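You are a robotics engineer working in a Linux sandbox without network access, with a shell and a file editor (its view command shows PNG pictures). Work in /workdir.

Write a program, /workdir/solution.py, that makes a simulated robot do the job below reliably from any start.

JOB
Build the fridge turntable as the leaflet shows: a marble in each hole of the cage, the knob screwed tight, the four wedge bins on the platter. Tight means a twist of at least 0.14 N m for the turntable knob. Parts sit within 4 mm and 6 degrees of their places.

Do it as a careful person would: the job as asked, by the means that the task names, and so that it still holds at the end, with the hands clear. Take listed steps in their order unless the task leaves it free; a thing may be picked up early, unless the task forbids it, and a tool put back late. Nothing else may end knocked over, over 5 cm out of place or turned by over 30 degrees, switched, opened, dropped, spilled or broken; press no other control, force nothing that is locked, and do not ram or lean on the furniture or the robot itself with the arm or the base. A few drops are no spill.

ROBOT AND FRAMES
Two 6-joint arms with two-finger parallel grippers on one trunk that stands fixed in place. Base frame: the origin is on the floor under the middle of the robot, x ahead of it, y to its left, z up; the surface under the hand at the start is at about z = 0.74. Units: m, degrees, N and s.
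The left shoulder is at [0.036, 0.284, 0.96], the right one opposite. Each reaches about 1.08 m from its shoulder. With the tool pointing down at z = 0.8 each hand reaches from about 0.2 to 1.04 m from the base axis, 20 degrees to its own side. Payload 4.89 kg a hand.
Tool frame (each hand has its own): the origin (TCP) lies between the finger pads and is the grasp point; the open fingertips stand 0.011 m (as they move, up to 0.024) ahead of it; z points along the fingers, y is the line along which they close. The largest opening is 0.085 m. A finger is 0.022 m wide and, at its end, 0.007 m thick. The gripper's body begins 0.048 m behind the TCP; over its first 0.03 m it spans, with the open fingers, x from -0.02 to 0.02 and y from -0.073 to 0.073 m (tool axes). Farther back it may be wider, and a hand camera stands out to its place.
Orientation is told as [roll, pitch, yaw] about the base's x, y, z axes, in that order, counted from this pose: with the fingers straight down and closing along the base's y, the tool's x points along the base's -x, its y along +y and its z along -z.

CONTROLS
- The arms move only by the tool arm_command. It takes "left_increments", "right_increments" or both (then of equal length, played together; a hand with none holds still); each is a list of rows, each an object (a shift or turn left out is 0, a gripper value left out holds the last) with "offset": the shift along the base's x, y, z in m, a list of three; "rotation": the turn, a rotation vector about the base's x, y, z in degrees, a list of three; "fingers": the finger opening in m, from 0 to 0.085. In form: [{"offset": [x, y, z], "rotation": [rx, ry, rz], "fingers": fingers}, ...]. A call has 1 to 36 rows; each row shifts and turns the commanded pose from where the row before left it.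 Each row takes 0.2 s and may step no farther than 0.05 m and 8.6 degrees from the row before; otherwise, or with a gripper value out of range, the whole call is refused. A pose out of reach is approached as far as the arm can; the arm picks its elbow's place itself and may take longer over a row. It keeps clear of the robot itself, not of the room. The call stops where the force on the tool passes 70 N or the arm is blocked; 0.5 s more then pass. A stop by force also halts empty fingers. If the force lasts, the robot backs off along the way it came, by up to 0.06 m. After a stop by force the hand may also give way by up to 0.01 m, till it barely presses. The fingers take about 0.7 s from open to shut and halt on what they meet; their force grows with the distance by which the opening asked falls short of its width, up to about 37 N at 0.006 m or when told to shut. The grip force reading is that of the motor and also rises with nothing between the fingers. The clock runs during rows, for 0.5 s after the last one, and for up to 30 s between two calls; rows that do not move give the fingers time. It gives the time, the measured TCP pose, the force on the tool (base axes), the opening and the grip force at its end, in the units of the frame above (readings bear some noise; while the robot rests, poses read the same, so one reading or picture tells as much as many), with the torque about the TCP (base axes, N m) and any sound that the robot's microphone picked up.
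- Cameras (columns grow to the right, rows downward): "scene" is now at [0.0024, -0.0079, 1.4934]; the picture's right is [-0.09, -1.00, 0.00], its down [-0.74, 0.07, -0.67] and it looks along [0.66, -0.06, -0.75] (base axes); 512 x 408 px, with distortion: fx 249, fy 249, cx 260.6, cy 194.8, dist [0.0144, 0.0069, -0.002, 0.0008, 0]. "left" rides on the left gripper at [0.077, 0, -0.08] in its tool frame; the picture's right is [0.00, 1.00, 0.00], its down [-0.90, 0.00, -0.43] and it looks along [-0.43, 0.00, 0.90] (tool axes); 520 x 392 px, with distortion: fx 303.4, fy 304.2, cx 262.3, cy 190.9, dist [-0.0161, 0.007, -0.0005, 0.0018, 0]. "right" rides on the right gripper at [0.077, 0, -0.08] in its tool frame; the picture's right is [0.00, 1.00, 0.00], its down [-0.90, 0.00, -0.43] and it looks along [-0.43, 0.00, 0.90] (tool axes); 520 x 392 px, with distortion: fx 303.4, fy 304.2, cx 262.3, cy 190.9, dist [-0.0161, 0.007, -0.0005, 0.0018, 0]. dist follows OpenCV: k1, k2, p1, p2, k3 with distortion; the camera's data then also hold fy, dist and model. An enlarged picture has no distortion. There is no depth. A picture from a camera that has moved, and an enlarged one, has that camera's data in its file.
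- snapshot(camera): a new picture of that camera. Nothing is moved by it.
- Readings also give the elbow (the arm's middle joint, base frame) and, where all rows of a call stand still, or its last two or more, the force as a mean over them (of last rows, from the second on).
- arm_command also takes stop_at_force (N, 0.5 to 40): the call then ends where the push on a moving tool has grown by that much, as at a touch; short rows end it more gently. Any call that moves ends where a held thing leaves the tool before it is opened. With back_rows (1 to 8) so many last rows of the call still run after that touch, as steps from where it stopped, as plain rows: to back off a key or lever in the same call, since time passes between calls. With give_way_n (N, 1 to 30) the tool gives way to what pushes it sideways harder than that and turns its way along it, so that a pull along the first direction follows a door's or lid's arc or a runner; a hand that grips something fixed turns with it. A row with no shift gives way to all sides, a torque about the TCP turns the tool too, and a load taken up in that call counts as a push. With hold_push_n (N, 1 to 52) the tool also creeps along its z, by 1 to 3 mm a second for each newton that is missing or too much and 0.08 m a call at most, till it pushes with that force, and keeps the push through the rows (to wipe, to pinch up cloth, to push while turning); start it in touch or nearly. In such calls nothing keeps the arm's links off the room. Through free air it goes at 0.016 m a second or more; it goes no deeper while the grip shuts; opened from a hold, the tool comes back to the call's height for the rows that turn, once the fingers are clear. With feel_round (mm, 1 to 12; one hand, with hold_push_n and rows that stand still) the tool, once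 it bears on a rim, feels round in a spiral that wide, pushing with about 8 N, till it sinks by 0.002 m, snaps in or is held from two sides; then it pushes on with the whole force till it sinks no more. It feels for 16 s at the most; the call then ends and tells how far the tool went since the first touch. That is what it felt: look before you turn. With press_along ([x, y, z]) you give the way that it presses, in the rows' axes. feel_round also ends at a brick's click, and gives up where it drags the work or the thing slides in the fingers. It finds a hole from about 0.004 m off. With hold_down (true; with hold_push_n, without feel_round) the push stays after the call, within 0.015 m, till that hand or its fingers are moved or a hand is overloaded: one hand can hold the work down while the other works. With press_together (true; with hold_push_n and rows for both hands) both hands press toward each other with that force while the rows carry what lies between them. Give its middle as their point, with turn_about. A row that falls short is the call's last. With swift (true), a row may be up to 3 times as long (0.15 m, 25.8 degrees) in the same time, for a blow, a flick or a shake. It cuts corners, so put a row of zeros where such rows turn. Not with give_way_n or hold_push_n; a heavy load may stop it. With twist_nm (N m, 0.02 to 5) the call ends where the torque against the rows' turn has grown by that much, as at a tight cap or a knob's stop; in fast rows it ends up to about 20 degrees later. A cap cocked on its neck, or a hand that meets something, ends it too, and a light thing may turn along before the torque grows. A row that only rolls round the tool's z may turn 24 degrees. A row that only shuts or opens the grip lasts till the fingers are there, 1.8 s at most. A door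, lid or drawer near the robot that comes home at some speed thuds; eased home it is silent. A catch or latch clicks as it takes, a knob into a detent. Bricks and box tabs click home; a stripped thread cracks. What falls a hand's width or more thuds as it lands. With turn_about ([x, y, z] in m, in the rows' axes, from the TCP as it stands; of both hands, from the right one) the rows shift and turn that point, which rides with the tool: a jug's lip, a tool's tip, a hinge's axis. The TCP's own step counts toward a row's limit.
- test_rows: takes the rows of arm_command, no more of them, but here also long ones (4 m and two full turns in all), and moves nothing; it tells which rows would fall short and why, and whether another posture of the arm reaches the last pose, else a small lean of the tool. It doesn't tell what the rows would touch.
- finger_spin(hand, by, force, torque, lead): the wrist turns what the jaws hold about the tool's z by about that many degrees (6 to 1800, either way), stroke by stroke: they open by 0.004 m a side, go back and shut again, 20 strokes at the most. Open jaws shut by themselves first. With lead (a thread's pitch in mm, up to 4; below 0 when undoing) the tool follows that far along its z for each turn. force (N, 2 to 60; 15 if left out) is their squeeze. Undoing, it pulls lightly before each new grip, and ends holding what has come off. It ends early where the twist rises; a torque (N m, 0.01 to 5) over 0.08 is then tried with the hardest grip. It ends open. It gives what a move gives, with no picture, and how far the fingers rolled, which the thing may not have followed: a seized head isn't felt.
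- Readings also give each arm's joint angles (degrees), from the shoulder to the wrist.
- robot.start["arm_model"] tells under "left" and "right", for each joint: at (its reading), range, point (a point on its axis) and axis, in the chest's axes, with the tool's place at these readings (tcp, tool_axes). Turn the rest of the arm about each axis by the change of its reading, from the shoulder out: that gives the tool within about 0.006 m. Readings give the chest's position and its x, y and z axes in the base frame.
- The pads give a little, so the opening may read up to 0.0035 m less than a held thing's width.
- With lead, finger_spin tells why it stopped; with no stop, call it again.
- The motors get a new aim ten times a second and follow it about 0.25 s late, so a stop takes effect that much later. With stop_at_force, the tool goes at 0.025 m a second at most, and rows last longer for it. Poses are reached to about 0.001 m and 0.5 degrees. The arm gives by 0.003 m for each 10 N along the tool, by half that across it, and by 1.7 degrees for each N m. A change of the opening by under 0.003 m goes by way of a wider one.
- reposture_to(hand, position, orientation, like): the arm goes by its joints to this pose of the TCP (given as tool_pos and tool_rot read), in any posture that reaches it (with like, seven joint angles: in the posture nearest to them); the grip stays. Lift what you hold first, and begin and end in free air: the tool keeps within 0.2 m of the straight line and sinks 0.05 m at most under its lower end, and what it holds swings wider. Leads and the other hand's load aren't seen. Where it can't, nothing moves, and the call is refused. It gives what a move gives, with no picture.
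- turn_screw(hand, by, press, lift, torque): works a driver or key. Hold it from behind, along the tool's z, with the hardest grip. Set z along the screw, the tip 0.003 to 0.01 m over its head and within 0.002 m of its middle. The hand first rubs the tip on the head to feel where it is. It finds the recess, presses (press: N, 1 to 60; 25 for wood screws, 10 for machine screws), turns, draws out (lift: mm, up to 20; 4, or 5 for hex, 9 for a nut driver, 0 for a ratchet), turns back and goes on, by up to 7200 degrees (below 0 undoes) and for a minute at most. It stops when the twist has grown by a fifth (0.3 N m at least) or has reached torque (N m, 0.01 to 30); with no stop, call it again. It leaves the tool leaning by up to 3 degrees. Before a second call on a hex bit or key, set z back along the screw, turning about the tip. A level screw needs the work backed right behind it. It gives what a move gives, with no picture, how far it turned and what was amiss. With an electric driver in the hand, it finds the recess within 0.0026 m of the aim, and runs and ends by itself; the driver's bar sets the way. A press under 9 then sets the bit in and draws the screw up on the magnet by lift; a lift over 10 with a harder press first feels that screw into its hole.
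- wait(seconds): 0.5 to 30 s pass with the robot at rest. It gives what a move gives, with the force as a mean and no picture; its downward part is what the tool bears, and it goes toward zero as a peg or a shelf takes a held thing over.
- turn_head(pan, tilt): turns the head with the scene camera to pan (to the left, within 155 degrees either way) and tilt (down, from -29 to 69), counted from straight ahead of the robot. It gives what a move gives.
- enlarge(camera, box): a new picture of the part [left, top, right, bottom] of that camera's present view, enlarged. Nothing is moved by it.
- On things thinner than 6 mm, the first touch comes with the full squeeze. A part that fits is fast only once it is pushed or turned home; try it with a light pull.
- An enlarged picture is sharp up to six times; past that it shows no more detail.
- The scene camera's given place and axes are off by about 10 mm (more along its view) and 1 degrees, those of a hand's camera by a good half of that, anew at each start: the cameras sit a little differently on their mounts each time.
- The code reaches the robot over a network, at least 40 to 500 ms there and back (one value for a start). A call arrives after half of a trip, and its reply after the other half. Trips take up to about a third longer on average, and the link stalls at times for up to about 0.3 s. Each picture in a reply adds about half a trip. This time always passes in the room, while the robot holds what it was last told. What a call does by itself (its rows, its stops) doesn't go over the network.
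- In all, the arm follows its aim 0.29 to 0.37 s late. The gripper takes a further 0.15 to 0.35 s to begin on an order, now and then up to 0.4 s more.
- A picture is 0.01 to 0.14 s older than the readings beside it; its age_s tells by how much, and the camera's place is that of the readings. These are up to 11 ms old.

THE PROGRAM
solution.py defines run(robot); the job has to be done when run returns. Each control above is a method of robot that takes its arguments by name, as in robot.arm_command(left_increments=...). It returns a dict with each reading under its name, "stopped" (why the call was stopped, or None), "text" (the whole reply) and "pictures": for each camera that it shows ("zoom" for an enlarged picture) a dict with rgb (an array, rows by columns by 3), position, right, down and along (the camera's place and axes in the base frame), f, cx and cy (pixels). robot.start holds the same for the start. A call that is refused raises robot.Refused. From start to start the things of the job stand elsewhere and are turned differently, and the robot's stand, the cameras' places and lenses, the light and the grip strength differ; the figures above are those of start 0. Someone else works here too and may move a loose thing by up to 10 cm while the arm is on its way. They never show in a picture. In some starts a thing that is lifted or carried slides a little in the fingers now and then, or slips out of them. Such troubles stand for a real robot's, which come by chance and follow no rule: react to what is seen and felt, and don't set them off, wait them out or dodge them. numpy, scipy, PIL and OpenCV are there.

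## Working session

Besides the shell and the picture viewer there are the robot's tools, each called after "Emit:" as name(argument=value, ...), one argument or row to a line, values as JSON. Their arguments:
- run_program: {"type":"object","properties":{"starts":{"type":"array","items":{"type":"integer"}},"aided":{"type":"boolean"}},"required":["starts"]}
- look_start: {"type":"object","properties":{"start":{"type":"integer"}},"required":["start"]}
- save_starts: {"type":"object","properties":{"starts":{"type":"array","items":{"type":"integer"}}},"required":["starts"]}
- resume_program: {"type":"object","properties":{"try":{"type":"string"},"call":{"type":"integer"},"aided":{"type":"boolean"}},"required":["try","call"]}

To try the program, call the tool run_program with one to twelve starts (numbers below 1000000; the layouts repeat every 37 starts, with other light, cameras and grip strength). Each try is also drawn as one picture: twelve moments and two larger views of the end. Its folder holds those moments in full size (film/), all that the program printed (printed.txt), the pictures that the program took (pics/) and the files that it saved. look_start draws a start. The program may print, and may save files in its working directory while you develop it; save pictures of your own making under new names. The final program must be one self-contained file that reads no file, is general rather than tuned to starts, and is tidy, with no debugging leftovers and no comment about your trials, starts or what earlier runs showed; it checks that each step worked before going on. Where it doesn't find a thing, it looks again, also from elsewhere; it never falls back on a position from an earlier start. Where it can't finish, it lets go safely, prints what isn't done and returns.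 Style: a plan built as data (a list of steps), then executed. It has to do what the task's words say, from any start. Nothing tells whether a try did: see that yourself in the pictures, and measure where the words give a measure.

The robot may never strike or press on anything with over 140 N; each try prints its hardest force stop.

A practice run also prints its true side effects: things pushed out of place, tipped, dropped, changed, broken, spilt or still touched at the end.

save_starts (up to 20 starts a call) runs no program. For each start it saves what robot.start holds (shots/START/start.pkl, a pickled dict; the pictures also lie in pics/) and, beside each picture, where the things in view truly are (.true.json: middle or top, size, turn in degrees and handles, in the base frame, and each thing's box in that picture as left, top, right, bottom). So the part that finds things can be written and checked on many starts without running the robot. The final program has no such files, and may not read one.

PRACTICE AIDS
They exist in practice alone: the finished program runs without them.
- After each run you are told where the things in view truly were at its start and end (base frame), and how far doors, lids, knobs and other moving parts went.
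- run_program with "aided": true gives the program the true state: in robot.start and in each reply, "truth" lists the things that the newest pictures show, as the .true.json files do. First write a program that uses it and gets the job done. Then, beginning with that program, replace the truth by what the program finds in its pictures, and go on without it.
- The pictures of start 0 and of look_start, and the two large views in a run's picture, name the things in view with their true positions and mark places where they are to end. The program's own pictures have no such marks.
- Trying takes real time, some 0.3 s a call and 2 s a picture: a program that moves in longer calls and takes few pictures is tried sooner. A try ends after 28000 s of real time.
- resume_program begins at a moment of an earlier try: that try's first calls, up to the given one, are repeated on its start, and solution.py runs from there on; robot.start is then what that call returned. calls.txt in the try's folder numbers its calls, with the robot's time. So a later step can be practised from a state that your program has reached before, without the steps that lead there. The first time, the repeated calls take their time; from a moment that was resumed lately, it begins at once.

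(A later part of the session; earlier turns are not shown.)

```bash
cd /workdir && cat src/30_arm.py src/50_bench.py
```

```text
# ---------------------------------------------------------------------------------- the hands

NOMINAL_TABLE = 0.74
WIDE_OPEN = 0.085
PAD_HALF_WIDTH = 0.011


def fingertip(opening):
    """How far the fingertips stand ahead of the TCP."""
    return 0.0243 - 0.057 + np.sqrt(0.057 ** 2 - (opening / 2 - 0.005) ** 2)


def hand_boxes(opening):
    """The hand as boxes (x, y and z ranges in the tool frame), the fingers' first."""
    half, tip = opening / 2, fingertip(opening)
    finger = [(PAD_HALF_WIDTH, (half, half + 0.007), (tip - 0.006, tip)),
              (PAD_HALF_WIDTH, (half, half + 0.014), (tip - 0.040, tip - 0.006)),
              (0.015, (half, half + 0.030), (tip - 0.062, tip - 0.040)),
              (0.020, (0.0, 0.050 + 0.55 * half), (-0.055, tip - 0.062)),
              (0.020, (0.0, 0.064 + 0.22 * half), (-0.085, -0.055))]
    boxes = [((-x, x), tuple(sorted((side * y[0], side * y[1]))), z)
             for x, y, z in finger for side in (-1, 1)]
    return boxes + [((-0.04, 0.04), (-0.04, 0.04), (-0.30, -0.085)),
                    ((0.04, 0.105), (-0.025, 0.025), (-0.125, -0.07)),
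                    ((-0.056, -0.03), (-0.02, 0.02), (-0.122, -0.08))]


@lru_cache(maxsize=None)
def hand_points(opening):
    """Points on the hand's surface, densest at the fingertips."""
    points = []
    for box in hand_boxes(opening):
        spacing = 0.006 if box[2][1] > 0 else 0.012 if box[2][1] > -0.06 else 0.022
        grid = np.array(list(itertools.product(
            *(np.linspace(a, b, int(np.ceil((b - a) / spacing)) + 1) for a, b in box))))
        points.append(grid[np.isclose(grid[:, :, None], np.array(box)).any(axis=(1, 2))])
    return np.vstack(points)


class Arm:
    """One arm: what it can reach, its moves and what it holds."""

    def __init__(self, robot, name):
        self.robot, self.name = robot, name
        self.reading = robot.start
        self.aim = self.pose
        self.load = None
        self.focus = None       # where the part was that it last went for or held
        self.mount_error = None
        model = robot.start["arm_model"][name]
        chest = np.array(robot.start["chest position"])
        point, axis = np.array(model["point"]) + chest, np.array(model["axis"])
        tcp = np.array(model["tcp"]) + chest
        self.root = point[0]
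        self.side = np.sign(self.root[1])
        self.sideways = (point[5] - point[0]) @ axis[1]
        self.wrist_link = np.linalg.norm(np.cross(point[6] - point[5], axis[6]))
        self.tool_length = abs((tcp - point[5]) @ axis[6])
        self.stretch = sum(np.linalg.norm(np.cross(point[b] - point[a], axis[1]))
                           for a, b in ((1, 3), (3, 4)))
        self.camera = inverse(self.pose) @ camera_pose(robot.start["pictures"][name])
        self.home = shift(0.44, 0.58 * self.side, 1.08) @ attitude(20 * self.side)

    @property
    def pose(self):
        pose = shift(*self.reading[self.name + "_tool_pos"])
        angles = self.reading[self.name + "_tool_rot"]
        pose[:3, :3] = Rotation.from_euler("xyz", angles, degrees=True).as_matrix()
        return pose @ FINGERS_DOWN

    @property
    def opening(self):
        return float(np.clip(round(self.reading[self.name + "_width"], 3), 0.0, WIDE_OPEN))

    @property
    def held(self):
        """The load where it is now; `load` itself is told in the tool frame."""
        return Thing(self.load.kind, self.pose @ self.load.pose)

    def heading(self, point):
        """The bearing of the arm's plane when the wrist stands over this point."""
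        distance = max(apart(point, self.root), 0.2)
        return bearing(point[:2] - self.root[:2]) - np.degrees(np.arcsin(self.sideways / distance))

    def posture(self, pose):
        """At this tool pose: the distance from shoulder to wrist, the last joint's angle, the wrist's height."""
        along, ahead = pose[:3, 2], -pose[:3, 0]
        wrist = pose[:3, 3] - self.tool_length * along
        normal = turn(z=self.heading(wrist))[:3, 1]
        link = unit(np.cross(along, normal))
        forearm_end = wrist - self.wrist_link * link
        span = np.linalg.norm(np.cross(forearm_end - self.root, normal))
        roll = np.degrees(np.arctan2(np.cross(ahead, link) @ along, link @ ahead))
        return span, roll, min(wrist[2], forearm_end[2])

    def reaches(self, pose, spare=1.0):
        span, roll, height = self.posture(pose)
        return (0.2 < span < self.stretch - 0.008 - 0.010 * spare and abs(roll) < 164 - 6 * spare
                and height > NOMINAL_TABLE + 0.11 + 0.015 * spare)

    def line(self, start, goal):
        """A straight path as a function of 0..1 that keeps the wrist in range, and its whole turn."""
        ends = []
        for pose in (start, goal):
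            lean = swing(-UP, pose[:3, 2])
            yaw = bearing(-(turn(*-lean) @ pose)[:3, 0])
            near = self.heading(pose[:3, 3]) + self.posture(pose)[1]
            ends.append(np.r_[pose[:3, 3], lean, near + wrap(yaw - near)])

        def at(share):
            v = ends[0] + share * (ends[1] - ends[0])
            return shift(*v[:3]) @ turn(*v[3:6]) @ attitude(v[6])

        change = ends[1] - ends[0]
        return at, np.linalg.norm(change[3:6]) + abs(change[6])

    def stations(self, start, goal):
        """Poses close together along a straight path."""
        at, angle = self.line(start, goal)
        count = int(max(np.linalg.norm((goal - start)[:3, 3]) / 0.012, angle / 8)) + 2
        return map(at, np.linspace(0, 1, count))

    def command(self, rows, **options):
        self.reading = self.robot.arm_command(**{self.name + "_increments": rows}, **options)
        return self.reading["stopped"]

    def move(self, *goals, step=0.04, touch=None, fingers=None):
        """Goes through the goals on straight lines. Tells whether a push of `touch` N ended it."""
        poses = [self.aim]
        for goal in goals:
            at, angle = self.line(poses[-1], goal)
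            need = max(np.linalg.norm(goal[:3, 3] - poses[-1][:3, 3]) / step, angle / 8.0)
            if need > 1e-3:
                count = int(np.ceil(need))
                pace = np.ones(count) if touch else np.r_[0.4, np.ones(count), 0.5, 0.15]
                poses += [at(share) for share in np.cumsum(pace) / pace.sum()]
        options = {"stop_at_force": touch} if touch else {}
        for first in range(0, len(poses) - 1, 36):
            part = poses[first:first + 37]
            rows = [{"offset": (b[:3, 3] - a[:3, 3]).tolist(),
                     "rotation": Rotation.from_matrix(b[:3, :3] @ a[:3, :3].T).as_rotvec(True).tolist()}
                    for a, b in zip(part, part[1:])]
            if fingers is not None and abs(fingers - self.opening) > 0.003:
                rows[0]["fingers"] = fingers
            stopped = self.command(rows, **options)
            error = self.pose - part[-1]
            off = max(np.linalg.norm(error[:3, 3]), 0.12 * np.abs(error[:3, :3]).max())
            self.aim = self.pose if stopped or off > 0.0016 else part[-1]
            self.check_load()
            if touch and stopped:
                return True
            if stopped or off > 0.01:
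                raise Setback(f"the {self.name} arm did not get there: {stopped or 'it fell short'}")
        return False

    def settle(self, goal, tolerance=0.0006):
        """Goes to a pose nearby and trims off what the joints' play leaves."""
        self.move(goal, step=0.015)
        for _ in range(4):
            error = goal[:3, 3] - self.pose[:3, 3]
            if np.linalg.norm(error[:2]) < tolerance:
                break
            self.move(shift(*0.7 * error) @ self.aim)

    def rise(self, height, step=0.015):
        self.move(shift(z=height) @ self.aim, step=step)

    def lower(self, depth, step=0.0015, touch=4.0, up=UP):
        """Goes down by `depth` at most. Tells whether it came to bear on something."""
        return self.move(shift(*-depth * up) @ self.aim, step=step, touch=touch)

    def feel_round(self):
        """Presses down lightly and feels round for the hole."""
        self.command([{}] * 3, hold_push_n=5, feel_round=3, press_along=[0, 0, -1])
        self.aim = self.pose
        self.check_load()
        self.rise(0.002)

    def grip(self, opening):
        self.load = None
        self.command([{"fingers": float(opening)}])

    def rest(self, seconds=0.5):
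        self.reading = self.robot.wait(seconds=seconds)
        self.check_load()

    def check_load(self):
        if not self.load:
            return
        name, self.focus = self.load.kind, self.held.middle
        if self.opening < KINDS[name].width * 0.4:
            self.load = None
            self.rise(0.07)
            raise Setback(f"the {name} slipped out of the {self.name} hand")


# ---------------------------------------------------------------------------------- the bench

LOOSE_KINDS = ("base", "cage", "platter", "bin", "knob", "spacer", "marble")
CUBE = np.array(list(itertools.product((-1, 1), repeat=3)), float)
CALIBRATION_VIEWS = [(0, -25, 0.28), (75, 25, 0.28), (145, 0, 0.33), (0, 25, 0.30), (-75, 0, 0.28),
                     (-145, 20, 0.30)]
SIDE_VIEWS = [(-100, -25), (0, -25), (100, -25)]


class Bench:
    """What the robot knows of the table, how it looks at it and how it gets about over it."""

    def __init__(self, robot):
        self.robot = robot
        self.arms = [Arm(robot, "left"), Arm(robot, "right")]
        self.busy = self.arms[0]
        self.table = NOMINAL_TABLE
        self.table_map = None
        self.table_tones = {}
        self.head_error = np.zeros(6)
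        self.things = []

    def loose(self, name):
        return [thing for thing in self.things if thing.kind == name and not thing.fitted]

    def fitted(self, name):
        return [thing for thing in self.things if thing.kind == name and thing.fitted]

    def assembly(self):
        return [thing for thing in self.things if thing.fitted]

    def without(self, *things):
        return [thing for thing in self.things if thing not in things]

    def other(self, arm):
        return self.arms[arm is self.arms[0]]

    # ---- pictures

    def view(self, arm, around=None):
        """A picture from a hand's camera: all of it, or enlarged around some points."""
        if around is None:
            picture = self.robot.snapshot(camera=arm.name)["pictures"][arm.name]
        else:
            whole = View(self.robot.start["pictures"][arm.name])
            whole.pose = arm.pose @ arm.camera
            picture = self.enlarged(arm.name, whole, around)
        view = View(picture, arm.mount_error, self.table_tones[arm.name])
        margin = 0.008 if arm.mount_error is None else 0.0007
        for box in hand_boxes(arm.opening)[:8]:
            view.hide(apply(arm.pose, np.array(list(itertools.product(*box))) + margin * CUBE))
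        return view

    def enlarged(self, camera, whole, points):
        pixels = np.clip(whole.project(points), 0, whole.size)
        zoom = max(np.linalg.norm(points.mean(axis=0) - whole.eye) / whole.lens[0, 0] / FINEST_PIXEL, 1)
        half = np.maximum(np.ptp(pixels, axis=0), np.array(whole.size) / zoom) / 2
        middle = np.clip((pixels.min(axis=0) + pixels.max(axis=0)) / 2, half, whole.size - half)
        box = [int(value) for value in np.r_[middle - half, middle + half]]
        return self.robot.enlarge(camera=camera, box=box)["pictures"]["zoom"]

    def close_up(self, arm, thing, margin=0.012):
        corners = apply(thing.pose, KINDS[thing.kind].solids[0])
        return self.view(arm, (corners[:, None] + margin * CUBE).reshape(-1, 3))

    def learn_table(self, whole):
        """Finds the table's outline, and its colour in each camera."""
        def commonest_tone(view, region):
            seen = region & (view.from_above(view.clear, self.table) > 0.99)
            tones = view.from_above(view.tone, self.table)[seen]
            tone = np.median(tones, axis=0)
            for radius in (0.15, 0.1, 0.06, 0.06):
                tone = np.median(tones[np.linalg.norm((tones - tone)[:, :2], axis=1) < radius], axis=0)
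            return tone

        y, x = np.mgrid[:MAP_SIZE[1], :MAP_SIZE[0]] * MAP_CELL + MAP_CORNER[::-1, None, None]
        whole.table_tone = commonest_tone(whole, (x > 0.4) & (x < 0.9) & (np.abs(y) < 0.5))
        wood = ndimage.binary_opening(whole.from_above(whole.colours["table"], self.table) > 0.5, iterations=3)
        labels = ndimage.label(wood)[0]
        top = (labels == np.bincount(labels[wood]).argmax()).astype(np.uint8)
        cv2.fillConvexPoly(top, cv2.convexHull(cv2.findNonZero(top)), 1)
        self.table_map = cv2.erode(top, np.ones((11, 11), np.uint8)) > 0
        self.table_tones["scene"] = whole.table_tone
        for arm in self.arms:
            self.table_tones[arm.name] = commonest_tone(View(self.robot.start["pictures"][arm.name]),
                                                        self.table_map)

    # ---- finding things

    def take_in(self, views):
        """Brings the list of loose things up to date from views that share one standpoint."""
        eye = views[0].eye

        def in_sight(thing, margin):
            kind = KINDS[thing.kind]
            rim = apply(thing.pose, kind.solids[0] + margin * unit(kind.solids[0] - kind.middle))
            return np.any([view.sees(rim) for view in views], axis=0).mean()

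        for name in LOOSE_KINDS:
            wanted = KINDS[name].count - len(self.fitted(name))
            screens = [thing for thing in self.things if thing.fitted or thing.kind == "leaflet"]
            found = [thing for thing in (spot(views, name, self.table, self.table_map) if wanted else [])
                     if in_sight(thing, 0.0) > 0.75 and not hidden(eye, thing.middle[None], screens)[0]][:wanted]
            for old in self.loose(name):
                replaced = len(found) == wanted or any(apart(old.middle, new.middle) < 0.03 for new in found)
                if replaced or (in_sight(old, 0.025) == 1 and not hidden(eye, old.middle[None], self.without(old))[0]):
                    self.things.remove(old)
            self.things += found

    def survey(self):
        """Looks the whole table over with the head camera, the arms out of the way."""
        for arm in self.arms:
            self.park(arm)
        whole = View(self.robot.snapshot(camera="scene")["pictures"]["scene"], self.head_error)
        if self.table_map is None:
            self.learn_table(whole)
        views = []
        for x, y in itertools.product((0.5, 0.88), (-0.46, 0.0, 0.46)):
            patch = oblong(0.5, 0.6) + (x, y, self.table)
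            view = View(self.enlarged("scene", whole, patch), self.head_error, self.table_tones["scene"])
            for arm in self.arms:
                inward = turn(z=arm.heading(arm.pose[:3, 3]))[:3, 1] * arm.sideways
                view.hide(np.vstack([arm.root + 0.09 * CUBE, arm.root + inward + 0.08 * CUBE]))
            views.append(view)
        for name, least in (("leaflet", 0.25), ("board", 0.45)):
            found = spot(views, name, self.table, self.table_map, least)[:1]
            if found:
                self.things = self.without(*self.loose(name)) + found
        self.take_in(views)
        return views

    def align_head(self, view, pairs):
        """Corrects the head camera's mounting from pairs of where it saw a thing and where that truly is."""
        seen, true = (np.array(points) for points in zip(*pairs))
        pixels = view.project(seen)
        usual = np.array([0.01, 0.01, 0.015, 1.0, 1.0, 1.0])

        def misses(shares):
            view.pose = view.told_pose @ nudge(shares * usual)
            return np.r_[(view.project(true) - pixels).ravel(), shares]

        self.head_error = least_squares(misses, np.zeros(6), loss="soft_l1").x * usual

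    def searches(self):
        """Looks at the table again and again, with the head and then the hands; gives each look's views."""
        yield self.survey()
        for x, y in itertools.product((0.9, 0.68, 0.45), (-0.45, -0.15, 0.15, 0.45)):
            point = np.array([x, y, self.table])
            arm = self.nearest_arm(point)
            with suppress(Setback):
                self.look_at(arm, point, 0.36)
                views = [self.view(arm)]
                self.take_in(views)
                yield views

    def find(self, name):
        """The loose things of a kind; searches anew where none is known."""
        if not self.loose(name) and not any(self.loose(name) for _ in self.searches()):
            raise Setback(f"no loose {name} is to be seen")
        return self.loose(name)

    def find_fallen(self, name):
        """A part that has fallen awkwardly, if there is one; looks first where one was last."""
        focus = self.busy.focus
        thing = self.locate(name, focus)
        searches = self.searches()
        while not thing and len(self.loose(name) + self.fitted(name)) < KINDS[name].count:
            views = next(searches, None)
            if not views:
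                break
            points = patches(views, name, self.things, self.table, self.table_map)
            for point in sorted(points, key=lambda point: apart(point, focus))[:2]:
                thing = thing or self.locate(name, point)
        return thing

    def locate(self, name, point):
        """Looks from several sides for a part near a point that does not stand on the table as it should."""
        kind, arm = KINDS[name], self.nearest_arm(point)
        self.look_at(arm, np.r_[point[:2], self.table + 0.03], 0.36, pitch=16)
        view = self.view(arm)
        self.take_in([view])
        standing = [thing for thing in self.loose(name) if apart(thing.middle, point) > 0.2 or self.measure(arm, thing)]
        self.things = self.without(*self.loose(name)) + standing
        known = self.things if kind.count > 1 else self.without(*standing)
        points = [other for other in patches([view], name, known, self.table, self.table_map)
                  if apart(other, point) < 0.14]
        if not points:
            return None
        point = min(points, key=lambda other: apart(other, point))
        around = point + (kind.size + 0.025) * CUBE * (1, 1, 0.5)
        views = [self.view(arm, around)]
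        for yaw, pitch in SIDE_VIEWS:
            self.look_at(arm, point, 0.28 + kind.size, yaw, pitch)
            views.append(self.view(arm, np.vstack([around, around + 0.06 * UP])))
        pose, share = fit_silhouette(views, name, known, point)
        if name == "bin" and tilt_of(pose) > 75:
            pose = max(pose, pose @ BIN_FLIP, key=lambda pose: sum(
                fit(view, Thing(name, pose), (0.002, 0.002, 0.002, 2, 2, 2))[1] for view in views))
        thing = Thing(name, pose, fallen=True)
        if share < 0.4 or tilt_of(pose) < 15 and any(np.linalg.norm(thing.middle - other.middle) < 0.003
                                                     for other in standing):
            return None
        self.things = known + [thing]
        return thing

    def inspect(self, arm, thing):
        """Looks closely where a loose thing was, and gives the nearest of its kind, measured."""
        name = thing.kind
        for _ in range(3):
            expected = thing.middle
            self.busy, arm.focus = arm, expected
            self.look_at(arm, expected, 0.27 + max(KINDS[name].size - 0.07, 0) * 2)
            view = self.view(arm)
            self.things = self.without(thing)
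            self.take_in([view])
            for board in self.loose("board"):
                if apart(board.middle, expected) < 0.13:
                    pose, share = fit(view, board, (0.015, 0.015, 0, 0, 0, 8))
                    board.pose = pose if share > 0.6 else board.pose
            near = [other for other in self.loose(name) if apart(other.middle, expected) < 0.14]
            if not near:
                break
            thing = min(near, key=lambda other: apart(other.middle, expected))
            if apart(thing.middle, expected) < 0.035:
                if not (self.triangulate if name == "marble" else self.measure)(arm, thing):
                    raise Setback(f"the {name} does not lie as expected")
                return thing
        raise Setback(f"the {name} is no longer where it was seen")

    def measure(self, arm, thing):
        """Makes the pose of a loose thing in view exact. Tells whether it is there."""
        name = thing.kind
        spin = min(KINDS[name].period / 2, 45) if name != "bin" else 10
        depth = 0.02 if arm.mount_error is None else 0.0005 if name == "bin" else 0
        view = self.close_up(arm, thing)
        pose, share = fit(view, thing, (0.01, 0.01, depth, 0, 0, spin), rows=thing.edges_seen(view.eye, self.things))
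        if share > 0.55:
            thing.pose = pose
        return share > 0.55

    def triangulate(self, arm, marble):
        """Measures a marble from two sides, as it may lie on something. Tells whether it is there."""
        sides = [arm.aim @ shift(y=y) for y in (0.07, -0.07)]
        aside = max(sides, key=lambda pose: clearance(apply(pose, hand_points(WIDE_OPEN)), self.things)
                    + arm.reaches(pose) - 0.01 * arm.posture(pose)[0])
        weights, middles = [], []
        for standpoint in (None, aside):
            if standpoint is not None:
                self.travel(arm, standpoint)
                arm.rest()
            view = self.close_up(arm, marble, 0.02)
            sight = unit(view.eye - marble.middle)
            marble.pose, share = fit(view, marble, (0.008, 0.008, 0.03, 0, 0, 0),
                                     shift(*marble.middle) @ turn(*swing(UP, sight)),
                                     marble.edges_seen(view.eye, self.things))
            if share < 0.5:
                return False
            weights.append(np.eye(3) - 0.998 * np.outer(sight, sight))
            middles.append(weights[-1] @ marble.middle)
        x, y, z = np.linalg.solve(sum(weights), sum(middles))
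        marble.pose = shift(x, y, max(z, self.table + MARBLE_RADIUS))
        return True

    def calibrate(self, arm, cage):
        """Finds how a hand camera sits on its mount by viewing the cage from all sides."""
        views, poses = [], []
        for yaw, pitch, distance in CALIBRATION_VIEWS:
            try:
                self.look_at(arm, cage.middle, distance, yaw, pitch)
            except Setback:
                continue
            view = self.close_up(arm, cage, 0.02)
            for found in spot([view], "cage", cage.origin[2], least=0.25)[:1]:
                found.pose = fit(view, found, (0.006, 0.006, 0.02, 0, 0, 23))[0]
                pose, share = fit(view, found, (0.002, 0.002, 0.004, 2, 2, 2))
                if share > 0.7:
                    views.append(view)
                    poses.append(pose)
        if len(views) < 4:
            raise Setback("the cage was not seen from enough sides")
        error, pose, share = solve_mount(views, poses)
        if share < 0.7:
            raise Setback("the views of the cage do not agree")
        cage.pose = pose
        arm.mount_error = error
        arm.camera = arm.camera @ nudge(error)

    # ---- getting about

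    def nearest_arm(self, point):
        """The arm that has it easiest; one that is at work, and one whose camera is calibrated, is preferred."""
        return min(self.arms, key=lambda arm: apart(arm.root, point) + 0.03 * self.parked(arm)
                   + 0.2 * (arm.mount_error is None))

    @staticmethod
    def parked(arm):
        return np.linalg.norm(arm.pose[:3, 3] - arm.home[:3, 3]) < 0.02

    def park(self, arm):
        if not self.parked(arm):
            arm.move(*self.route(arm, arm.home))

    def leg(self, arm, start, goal, body):
        """The two poses, raised till the straight line between them clears everything; None if none does."""
        for height in np.arange(0.036 if arm.load else BIN_HEIGHT + 0.012, 0.32, 0.012):
            ends = [shift(z=max(self.table + height - apply(pose, body)[:, 2].min(), 0)) @ pose
                    for pose in (start, goal)]
            if all(clearance(apply(pose, body), self.things) > 0.011 for pose in arm.stations(*ends)):
                return ends
        return None

    def risk(self, arm, way):
        """What a slip on this way could cost: more with the height, and most over other things."""
        total = 0.0
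        for start, goal in zip([arm.aim] + way, way):
            for pose in arm.stations(start, goal):
                load = apply(pose, arm.load.body)
                cluttered = clearance(load * (1, 1, 0) + (self.table + 0.005) * UP, self.things) < 0.008
                total += (load[:, 2].min() - self.table + 0.02) * (1 + 4 * cluttered)
        return total

    def route(self, arm, goal, opening=None):
        """Waypoints to a goal: up, across and down. A load goes low and over bare table as far as it can."""
        body = hand_points(max(arm.opening, opening or 0.0))
        courses = [[arm.aim, goal]]
        if arm.load:
            body = np.vstack([body, arm.load.body])
            at, sideways = arm.line(arm.aim, goal)[0], unit(np.cross((goal - arm.aim)[:3, 3], UP))
            for share, offset in itertools.product((0.3, 0.5, 0.7, 0.85), (0, -0.06, 0.06, -0.12, 0.12)):
                via = shift(*offset * sideways) @ at(share)
                via[2, 3] = min(arm.aim[2, 3], goal[2, 3])
                if arm.reaches(via, 2.0):
                    courses.append([arm.aim, via, goal])
        ways = []
        for course in courses:
            legs = [self.leg(arm, start, end, body) for start, end in zip(course, course[1:])]
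            if all(legs):
                ways.append([*itertools.chain(*legs), goal])
        if not ways:
            raise Setback(f"the {arm.name} arm has no clear way")
        return min(ways, key=lambda way: self.risk(arm, way)) if arm.load else ways[0]

    def travel(self, arm, goal, opening=None):
        self.park(self.other(arm))
        arm.move(*self.route(arm, goal, opening), step=0.025 if arm.load else 0.045, fingers=opening)

    def look_at(self, arm, point, distance, yaw=0, pitch=8):
        """Brings the hand camera to view a point, as nearly from the wished-for side as it can."""
        if arm.load:
            raise Setback(f"the {arm.name} hand is not free")
        sight = arm.camera[:3, :3] @ unit(np.array([0.0, -0.17, 1.0]))
        screens = [thing for thing in self.things if thing.distance(point) > 0.005]
        options = []
        for more_yaw, more_pitch in itertools.product(range(-90, 91, 30), (8, 0, -10, -20, -30, -40, -50)):
            pose = (shift(*point) @ attitude(arm.heading(point) + yaw + more_yaw, pitch + more_pitch)
                    @ shift(*(-distance * sight - arm.camera[:3, 3])))
            body = apply(pose, hand_points(WIDE_OPEN))
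            if arm.reaches(pose) and body[:, 2].min() > self.table + 0.075 and clearance(body, self.things) > 0.025:
                blocked = hidden((pose @ arm.camera)[:3, 3], point[None], screens)[0]
                options.append((abs(more_yaw) / 50 + abs(more_pitch) / 10 + 10 * blocked, pose))
        if not options:
            raise Setback(f"the {arm.name} camera cannot get a view")
        self.travel(arm, min(options, key=lambda option: option[0])[1], WIDE_OPEN)
        arm.rest()
```

```bash
cd /workdir && cat src/60_job.py
```

```text
# ---------------------------------------------------------------------------------- handling

# For round parts: the height of the pads' lowest corner and of their contact, and the pitches allowed.
ANY_PITCH = (0, -12, 12, -24, 24, -35, 35, -45, 45)
ROUND_GRIPS = {"cage": (0.0085, 0.0135, (35, -35)), "marble": (-0.007, 0.0, ANY_PITCH),
               "platter": (0.026, 0.040, ANY_PITCH[:7]), "spacer": (0.002, 0.007, ANY_PITCH),
               "knob": (0.011, 0.022, ANY_PITCH)}
STEEPEST_LEAN = 62
HOVER = 0.035
OVERLOOKS = [(0, 16), (60, 8), (-60, 8), (0, 0)]
SIDESTEPS = 0.0017 * np.array([(0, 0), (1, -1), (-1, 1), (1, 1), (-1, -1)])
TIGHT = 0.22    # N m, with a margin over the 0.14 asked for


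def pinch(width, contact_height, pitch):
    """The tool pose, relative to a contact point, that keeps the pads' lowest corner that far below it."""
    sine, cosine = abs(np.sin(np.radians(pitch))), np.cos(np.radians(pitch))
    even = min(contact_height / (sine + cosine), PAD_HALF_WIDTH)
    from_side = np.interp(abs(pitch), (0, 35), (PAD_HALF_WIDTH, even))
    from_tip = (contact_height - from_side * sine) / cosine
    return attitude(0, pitch) @ shift(x=np.sign(pitch) * (PAD_HALF_WIDTH - from_side),
                                      z=from_tip - fingertip(width))


def grips(thing):
    """The ways to take hold of a thing: tool poses, each with a cost."""
    width = KINDS[thing.kind].width
    if thing.kind == "bin":
        wall = BIN_INSET + BIN_WALL / 2
        sites = [(turn(z=angle - 90) @ shift(y=BIN_RADIUS - BIN_WALL / 2), abs(angle - 45) / 20)
                 for angle in (45, 30, 60)]
        sites += [(shift(0.058, wall), 2.0), (shift(wall, 0.058) @ turn(z=90), 2.0)]
        for (site, cost), yaw, pitch in itertools.product(sites, (0, 180), ANY_PITCH):
            yield (thing.pose @ site @ shift(z=BIN_HEIGHT - 0.011) @ turn(z=yaw) @ pinch(width, 0.015, pitch),
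                   cost + abs(pitch) / 20)
        return
    lowest, contact, pitches = ROUND_GRIPS[thing.kind]
    sites = [(thing.pose @ shift(z=contact), contact - lowest, 0.0)]
    if thing.fallen and thing.kind in ("spacer", "knob"):
        depth = min(thing.middle[2] - thing.body[:, 2].min() - 0.002, 0.011)
        sites += [(shift(*thing.middle + higher * UP), depth, 1000 * higher) for higher in (0, 0.004, 0.0075)]
    for (site, depth, cost), yaw, pitch in itertools.product(sites, range(0, 360, 12), pitches):
        tool = site @ turn(z=yaw) @ pinch(width, depth, pitch)
        if abs(tool[:3, 1] @ thing.pose[:3, 2]) < 0.11:
            yield tool, cost + abs(pitch - pitches[0]) / 20


def crowding(gap):
    """The cost of a pose that leaves this little room."""
    return 8 * max(1 - gap / 0.016, 0) ** 2


class Builder(Bench):
    """Takes parts up and sets them in their places."""

    def __init__(self, robot):
        super().__init__(robot)
        self.setbacks = 0
        self.failed_grips = []
        self.twist_felt = False

    @property
    def axis(self):
        return self.fitted("base")[0].origin

    def seat(self, name):
        return shift(*self.axis[:2], self.table + SEAT[name])

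    def over_seat(self, thing):
        return thing.origin[2] - self.table - SEAT[thing.kind]

    def over_table(self, tool, body):
        return apply(tool, body)[:, 2].min() - self.table

    # ---- choosing

    def best_place(self, arm, load, places, tool, skip=None, spare=0.0):
        """Of the (part pose, cost) places, the one that suits a load held so, and its tool pose."""
        name = load.kind
        things = [thing for thing in self.without(skip) if not (thing.fitted and thing.kind in ("cage", "platter"))]
        body = hand_points(round(KINDS[name].width + 0.008, 3))
        options = []
        for place, cost in places:
            goal = place @ (shift(*-load.origin) if name == "marble" else inverse(load.pose))
            above = shift(z=max(self.table + POST_TOP + 0.02 - place[2, 3], 0.03)) @ goal
            if (180 - tilt_of(goal) < STEEPEST_LEAN and arm.reaches(goal, spare) and arm.reaches(above, spare)
                    and self.over_table(goal, body) > -0.011):
                gap = clearance(apply(shift(z=0.006) @ goal, body), things)
                if gap > 0.003 * spare:
                    roll = abs(arm.posture(goal)[1] - arm.posture(tool)[1])
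                    options.append((cost + crowding(2 * gap) + roll / 150, place, goal))
        return min(options, key=lambda option: option[0], default=None)

    def best_grip(self, arm, thing, places, lean=STEEPEST_LEAN):
        """The grip and opening with which this arm can best take the thing to one of the places."""
        things = [Thing("hollow platter", other.pose) if thing.fallen and other.kind == "platter" else other
                  for other in self.without(thing)]
        neighbours = [other for other in things if other.distance(thing.middle) < 0.06]
        options = []
        for tool, cost in grips(thing):
            if 180 - tilt_of(tool) < lean and arm.reaches(tool) and arm.reaches(shift(z=0.08) @ tool):
                cost += sum(3 for failed in self.failed_grips
                            if apart(failed[:3, 3], tool[:3, 3]) < 0.02 and abs(failed[:3, 1] @ tool[:3, 1]) > 0.85)
                cost += 3 * hidden((tool @ arm.camera)[:3, 3] + HOVER * UP, thing.middle[None], neighbours)[0]
                for extra, penalty in ((0.016, 0.0), (0.008, 1.0)):
                    opening = round(KINDS[thing.kind].width + extra, 3)
                    gap = clearance(apply(tool, hand_points(opening)), things)
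                    if gap > 0.001 and self.over_table(tool, hand_points(opening)) > 0.002:
                        roll = abs(arm.posture(tool)[1])
                        options.append((cost + penalty + crowding(gap) + roll / 150, tool, opening))
        best = None
        for cost, tool, opening in sorted(options, key=lambda option: option[0])[:200 if thing.fallen else 60]:
            if best and cost > best[0] - 0.3:
                break
            place = self.best_place(arm, Thing(thing.kind, inverse(tool) @ thing.pose), places, tool, thing, 1.0)
            if place and (not best or cost + place[0] < best[0]):
                best = (cost + place[0], tool, opening)
        return best and best[1:]

    def free_places(self, name, near, skip=None):
        """Places on bare table, in easy reach, where a part can be put down."""
        kind = KINDS[name]
        things = self.without(skip)
        spots = []
        for x, y in itertools.product(np.arange(0.42, 0.85, 0.03), np.arange(-0.54, 0.55, 0.03)):
            middle = np.array([x, y, self.table + 0.004])
            column, row = ((middle[:2] - MAP_CORNER) / MAP_CELL).astype(int)
            reach = int((kind.size + 0.04) / MAP_CELL)
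            room = min(clearance(middle + np.outer((0, 0.03), UP), things, 0.2) - kind.size, 0.06)
            room = min(room, apart(middle, self.axis) - 0.125 - kind.size)
            if room > 0.02 and self.table_map[row - reach:row + reach, column - reach:column + reach].all():
                far = max(max(apart(middle, arm.root) for arm in self.arms) - 0.8, 0)
                spots.append((apart(middle, near) - 5 * room + far, middle))
        places = []
        for cost, middle in sorted(spots, key=lambda entry: entry[0])[:3]:
            stand = shift(*middle[:2], self.table - kind.corners[:, 2].min())
            for yaw in range(0, 360, 30):
                if name == "marble":
                    places.append((stand @ attitude(yaw), cost))
                else:
                    awkward = abs(wrap(yaw - 135)) / 90 if name == "bin" else 0.0
                    places.append((stand @ turn(z=yaw) @ shift(*-kind.middle[:2]), cost + awkward))
                if name == "knob":  # if it cannot be stood up at once, it is first laid with its head to the robot
                    places += [(stand @ shift(z=kind.width / 2) @ turn(z=aim) @ turn(y=-90) @ turn(z=yaw), cost + 20)
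                               for aim in (-70, 0, 70)]
        return places

    # ---- taking up and putting down

    def take(self, arm, thing, tool, opening):
        name = thing.kind
        up = -tool[:3, 2] if thing.fallen else UP
        self.travel(arm, shift(*HOVER * up) @ tool, opening)
        self.failed_grips.append(tool)
        if not thing.fallen:
            arm.rest()
            seen = thing.middle
            if not self.measure(arm, thing) or apart(thing.middle, seen) > 0.004:
                raise Setback(f"the {name} is no longer where it was seen")
            tool = shift(*thing.middle - seen) @ tool
        arm.settle(shift(*HOVER * up) @ tool, 0.001)
        if arm.lower((arm.pose - tool)[:3, 3] @ up, step=0.003, up=up) and (arm.pose - tool)[:3, 3] @ up > 0.003:
            raise Setback(f"the fingers met something on the way to the {name}")
        arm.grip(0.0)
        if abs(arm.opening - KINDS[name].width) > min(0.0035, 0.7 * KINDS[name].width):
            arm.grip(opening)
            raise Setback(f"the fingers did not close on the {name}")
        self.failed_grips.pop()
        self.things.remove(thing)
        arm.load = Thing(name, inverse(arm.pose) @ thing.pose)
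        arm.rise(0.02, step=0.008)

    def check_hold(self, arm):
        """Measures how the part lies in the fingers now."""
        arm.rest()
        held, tool = arm.held, arm.pose
        pads = tool @ shift(z=fingertip(arm.opening) - 0.01)
        turns = {"marble": (0, 0, 0), "knob": (0, 10, 15)}.get(held.kind, (1, 10, 1.5))
        pose, share = fit(self.close_up(arm, held), held, (0.008, 0.001, 0.008) + turns, pads)
        if share < 0.5:
            raise Setback(f"the {held.kind} lies askew in the fingers")
        arm.load.pose = inverse(tool) @ pose

    def follow_turntable(self, arm, reach, spin):
        """Looks for the turntable, as far as it is built, within `reach` of where it was. Tells if it is there."""
        base = self.fitted("base")[0]
        view = self.close_up(arm, base, 0.03 + reach)
        screens = self.assembly() + ([arm.held] if arm.load else [])
        rows = []
        for part in self.assembly():
            if part.kind in ("base", "cage", "platter", "bin"):
                on_base = inverse(base.pose) @ part.pose
                rows.append(part.edges_seen(view.eye, screens) @ on_base[:3, :3].T + np.outer((1, 0, 0), on_base[:3, 3]))
        pose, share = fit(view, base, (reach, reach, 0, 0, 0, spin), rows=np.vstack(rows))
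        if share > 0.45:
            move = pose @ inverse(base.pose)
            for part in self.assembly():
                part.pose = move @ part.pose
        return share > 0.45

    def carry(self, arm, places, height, standoff=(0.0, 0.0, 0.0)):
        """Brings the load to hang exactly `height` over the best of places(), by way of a standoff."""
        place = None
        for checks in range(4):
            options = [(pose, 10 * np.abs(pose - place).sum() if checks else cost) for pose, cost in places()]
            choice = self.best_place(arm, arm.load, options, arm.aim)
            if not choice:
                raise Setback(f"the {arm.load.kind} cannot be set down as it is held")
            _, place, goal = choice
            goal = shift(z=height) @ goal
            near = shift(*place[:3, :3] @ standoff) @ goal
            change = np.abs(apply(near, CUBE * 0.05) - apply(arm.pose, CUBE * 0.05)).max()
            if checks and change < 0.012:
                arm.settle(goal)
                return
            if change > 0.03:
                self.travel(arm, near)
            else:
                arm.move(near, step=0.01)
            self.check_hold(arm)
            blind = KINDS[arm.load.kind].size > 0.05
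            if not blind and not self.follow_turntable(arm, 0.004, 4):
                raise Setback("the turntable is no longer where it was seen")
        raise Setback(f"the {arm.load.kind} does not stay put in the fingers")

    def let_go(self, arm):
        thing = arm.held
        arm.grip(KINDS[thing.kind].width + 0.009)
        arm.rise(0.04, step=0.008)
        return thing

    def put_down(self, arm):
        """Sets the load on a free spot of the table."""
        choice = self.best_place(arm, arm.load, self.free_places(arm.load.kind, arm.pose[:3, 3]), arm.aim)
        if not choice:
            raise Setback(f"there is no free spot for the {arm.load.kind}")
        self.travel(arm, shift(z=0.03) @ choice[2])
        arm.lower(0.036, step=0.002)
        self.things.append(self.let_go(arm))
        return self.things[-1]

    def move_aside(self, arm, thing):
        grip = self.best_grip(arm, thing, self.free_places(thing.kind, thing.middle, thing))
        if not grip:
            raise Setback(f"the {arm.name} hand cannot get at the {thing.kind}")
        self.take(arm, thing, *grip)
        return self.put_down(arm)

    def rescue(self, name):
        """Sets a part that has fallen awkwardly upright on the table."""
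        for _ in range(3):
            thing = self.find_fallen(name)
            if not thing or self.looks_seated(thing):
                return
            places = self.free_places(name, thing.middle, thing)
            self.busy = self.nearest_arm(thing.middle)
            if not self.best_grip(self.busy, thing, places):
                self.busy = self.other(self.busy)
            self.busy.focus = thing.middle
            self.move_aside(self.busy, thing)
            self.find_turntable()

    def looks_seated(self, thing):
        play, tilt = (THREAD, 15) if thing.kind == "knob" else (0.0, 4)
        return (apart(thing.origin, self.axis) < 0.005 and self.over_seat(thing) < 0.003 + play
                and tilt_of(thing.pose) < tilt)

    def ready(self, arm):
        if arm.mount_error is None:
            self.calibrate(arm, (self.fitted("cage") or self.find("cage"))[0])
        return arm

    def fetch(self, name, places, lean=STEEPEST_LEAN):
        """Takes up a loose part so that it can go to one of the places, by way of a nearer spot if need be."""
        found = sorted(self.find(name), key=lambda thing: thing.middle[1])
        thing = found[self.setbacks // 2 % len(found)]
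        arm = self.nearest_arm(thing.middle)
        for _ in range(3):
            thing = self.inspect(self.ready(arm), thing)
            grip = self.best_grip(arm, thing, places, lean)
            if grip:
                self.take(arm, thing, *grip)
                return arm
            if self.best_grip(self.other(arm), thing, places, lean):
                arm = self.other(arm)
            else:
                thing = self.move_aside(arm, thing)
        raise Setback(f"neither hand can bring the {name} to its place")

    # ---- the steps

    def get_bearings(self):
        """Surveys the table, calibrates a hand camera on the cage and the head camera on that."""
        head = self.survey()[0]
        rough = [(thing.kind, thing.middle) for thing in self.things if thing.kind in LOOSE_KINDS]
        cage = self.find("cage")[0]
        arm = self.nearest_arm(cage.middle)
        cage = self.inspect(arm, cage)
        self.ready(arm)
        self.table = cage.origin[2]
        self.things = [thing for thing in self.things if thing.kind != "marble"]
        before = list(self.things)
        base = self.inspect(arm, self.find("base")[0])
        exact = [cage, base] + [thing for thing in self.without(base, *before) if thing.kind != "cage"]
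        pairs = []
        for thing in exact:
            alike = [middle for kind, middle in rough if kind == thing.kind and apart(middle, thing.middle) < 0.05]
            if len(alike) == 1:
                pairs.append((alike[0], thing.middle))
        if pairs:
            self.align_head(head, pairs)
        base.fitted = True
        self.survey()

    def has_bearings(self):
        return bool(self.fitted("base"))

    def ready_both(self):
        for arm in self.arms:
            self.ready(arm)

    def are_ready(self):
        return all(arm.mount_error is not None for arm in self.arms)

    def make_room(self):
        """Moves away the loose parts that would be under the platter or in the fingers' way."""
        for thing in self.crowders():
            arm = self.ready(self.nearest_arm(thing.middle))
            self.move_aside(arm, self.inspect(arm, thing))

    def crowders(self):
        return [thing for name in ("knob", "spacer", "bin") for thing in self.loose(name)
                if thing.distance(self.seat("cage")[:3, 3]) < 0.122]

    def has_room(self):
        return not self.crowders()

    def post_places(self, name):
        return [(self.seat(name) @ turn(z=yaw), 0.0) for yaw in range(0, 360, 15)]

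    def slide_on_post(self, name):
        arm = self.fetch(name, self.post_places(name))
        self.carry(arm, lambda: self.post_places(name), POST_TOP - SEAT[name] + 0.014)
        for stops in range(5):
            if not arm.lower(self.over_seat(arm.held) + 0.006, step=0.002, touch=5):
                raise Setback(f"the {name} meets no seat")
            if self.over_seat(arm.held) < 0.003:
                self.let_go(arm)
                return
            if stops:
                arm.feel_round()
        raise Setback(f"the {name} does not go down the post")

    def overlook(self, height, distance):
        """Brings a hand camera over the turntable: straight above it, or elsewhere after setbacks."""
        arm = next((arm for arm in self.arms if not self.parked(arm)), None) or self.nearest_arm(self.axis)
        yaw, pitch = OVERLOOKS[self.setbacks % len(OVERLOOKS)]
        self.look_at(self.ready(arm), np.r_[self.axis[:2], self.table + height], distance, yaw, pitch)
        return arm

    def sits(self, view, part, spin, play=0.0):
        """Whether the part lies level in its place, at most `play` higher. Makes its pose exact."""
        large = KINDS[part.kind].size > 0.05
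        rows = part.edges_seen(view.eye, self.fitted("knob") if part.kind == "bin" else [])
        part.pose = fit(view, part, (0.005, 0.005, play, 0, 0, spin), rows=rows)[0]
        free, share = fit(view, part, (0.003, 0.003, 0.006) + (3 * large,) * 3, rows=rows)
        over = Thing(part.kind, free).middle[2] - KINDS[part.kind].middle[2] - self.table - SEAT[part.kind]
        return share > 0.5 and view.colour_share(part) > 0.3 and -0.006 < over < 0.004 + play and tilt_of(free) < 4

    def is_seated(self, name, play=0.0):
        """Looks whether a part sits on the post, and notes it. Of the cage, also notes the marbles in it."""
        kind = KINDS[name]
        part = Thing(name, self.seat(name), fitted=True)
        view = self.close_up(self.overlook(SEAT[name], 0.2 + 0.8 * kind.size), part)
        if not self.sits(view, part, kind.period / 2, play):
            return False
        self.things = [thing for thing in self.things if thing.kind != name] + [part]
        if name in ("cage", "platter"):
            self.fitted("base")[0].pose = shift(*part.origin[:2], self.table)
        if name == "cage":
            marbles = [Thing("marble", shift(*hole), fitted=True) for hole in self.holes()]
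            self.things = self.without(*self.fitted("marble"))
            self.things += [marble for marble in marbles if view.colour_share(marble) > 0.4]
        return True

    def holes(self):
        return apply(self.fitted("cage")[0].pose, HOLES + MARBLE_RADIUS * UP)

    def free_holes(self):
        return [(shift(*hole + 0.005 * UP) @ attitude(bearing(self.axis - hole) + off), abs(off) / 40)
                for hole in self.holes() if all(apart(hole, other.origin) > 0.02 for other in self.fitted("marble"))
                for off in (0, -20, 20, -35, 35)]

    def set_marble(self, count):
        if len(self.fitted("marble")) >= count:
            return
        arm = self.fetch("marble", self.free_holes())
        self.carry(arm, self.free_holes, 0.025)
        fingers_room = arm.pose[2, 3] - fingertip(arm.opening) - self.table - SEAT["cage"] - 0.0085
        arm.lower(min(self.over_seat(arm.held), fingers_room), step=0.002, touch=3)
        self.let_go(arm)

    def has_marbles(self, count):
        return self.is_seated("cage") and len(self.fitted("marble")) >= count

    def start_knob(self):
        """Sets the knob on the post's tip and turns it, without letting go, till the thread has caught."""
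        arm = self.fetch("knob", self.post_places("knob"), lean=5)
        wound_back = attitude(arm.heading(self.axis) + 145) @ arm.load.pose
        self.carry(arm, lambda: [(self.seat("knob") @ turn(z=bearing(wound_back[:3, 0])), 0.0)], THREAD + 0.014)
        if not arm.lower(0.022, step=0.0007, touch=3):
            raise Setback("the knob does not meet the post")
        pivot = arm.pose[:3, :3] @ (arm.load.origin * (1, 0, 1))
        arm.command([{"rotation": [0, 0, -8]}] * 36, hold_push_n=3, twist_nm=0.15, turn_about=pivot.tolist())
        arm.aim = arm.pose
        arm.check_load()
        self.let_go(arm)

    def knob_is_on(self):
        self.things = self.without(*self.fitted("knob"))
        return self.is_seated("knob", play=THREAD)

    def tighten_knob(self):
        knob = self.fitted("knob")[0]
        arm = self.nearest_arm(self.axis)
        lowest, contact, _ = ROUND_GRIPS["knob"]
        grip = (shift(z=knob.origin[2] + contact) @ turn(z=arm.heading(self.axis))
                @ pinch(KINDS["knob"].width, contact - lowest, 0))
        self.travel(arm, shift(*self.axis[:2], HOVER) @ grip, 0.052)
        arm.rest()
        if not self.follow_turntable(arm, 0.004, 4):
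            raise Setback("the turntable is no longer where it was seen")
        arm.settle(shift(*self.axis[:2]) @ grip)
        for _ in range(6):
            arm.reading = self.robot.finger_spin(hand=arm.name, by=1800, force=20, torque=TIGHT, lead=THREAD_PITCH_MM)
            arm.aim = arm.pose
            if arm.reading["stopped"]:
                break
        self.twist_felt = "rose to the torque" in (arm.reading["stopped"] or "")
        arm.rise(0.04)

    def knob_is_tight(self):
        return self.twist_felt and self.is_seated("knob")

    def quarters(self):
        platter = self.fitted("platter")[0].pose @ shift(z=SEAT["bin"] - SEAT["platter"])
        return [Thing("bin", platter @ turn(z=yaw), fitted=True) for yaw in (0, 90, 180, 270)]

    def free_quarters(self):
        """The places for a bin; the far ones on the right come first."""
        return [(place.pose, 1.1 + 10 * (place.middle - self.axis) @ (-1, 1, 0)) for place in self.quarters()
                if all(apart(place.middle, other.middle) > 0.04 for other in self.fitted("bin"))]

    def set_bin(self, count):
        if len(self.fitted("bin")) >= count:
            return
        arm = self.fetch("bin", self.free_quarters())
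        self.carry(arm, self.free_quarters, 0.024, standoff=(0.012, 0.012, 0.012))
        above, axes = arm.pose, arm.held.pose[:3, :2]
        for sidestep in SIDESTEPS:
            arm.settle(shift(*axes @ sidestep) @ above)
            arm.lower(0.028)
            if self.over_seat(arm.held) < 0.004:
                self.let_go(arm)
                return
            arm.rise(above[2, 3] - arm.pose[2, 3])
        raise Setback("the bin does not go down into its quarter")

    def has_bins(self, count):
        platter = self.fitted("platter")[0]
        view = self.close_up(self.overlook(0.06, 0.3), platter, 0.03)
        self.things = self.without(*self.fitted("bin"))
        bins = [place for place in self.quarters() if view.colour_share(place) > 0.3]
        self.things += [place for place in bins if self.sits(view, place, 6)]
        pose, share = fit(view, platter, (0.003, 0.003, 0, 0, 0, 6), rows=platter.edges_seen(view.eye, self.assembly()))
        if share > 0.5:
            platter.pose = pose
        return len(self.fitted("bin")) >= count

    def empty_hands(self):
        for arm in self.arms:
            if arm.load:
                self.put_down(arm)

    def withdraw(self, arm):
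        """Parks an arm; what it still holds is first set down where it is."""
        if arm.load:
            arm.lower(self.over_table(arm.pose, arm.load.body) + 0.005, step=0.004)
            self.let_go(arm)
        self.park(arm)

    def find_turntable(self):
        """Searches round where the turntable was, first from afar, then closely."""
        return (self.has_bearings() and self.follow_turntable(self.overlook(0.02, 0.42), 0.11, 25)
                and self.follow_turntable(self.overlook(0.02, 0.28), 0.006, 4))
```

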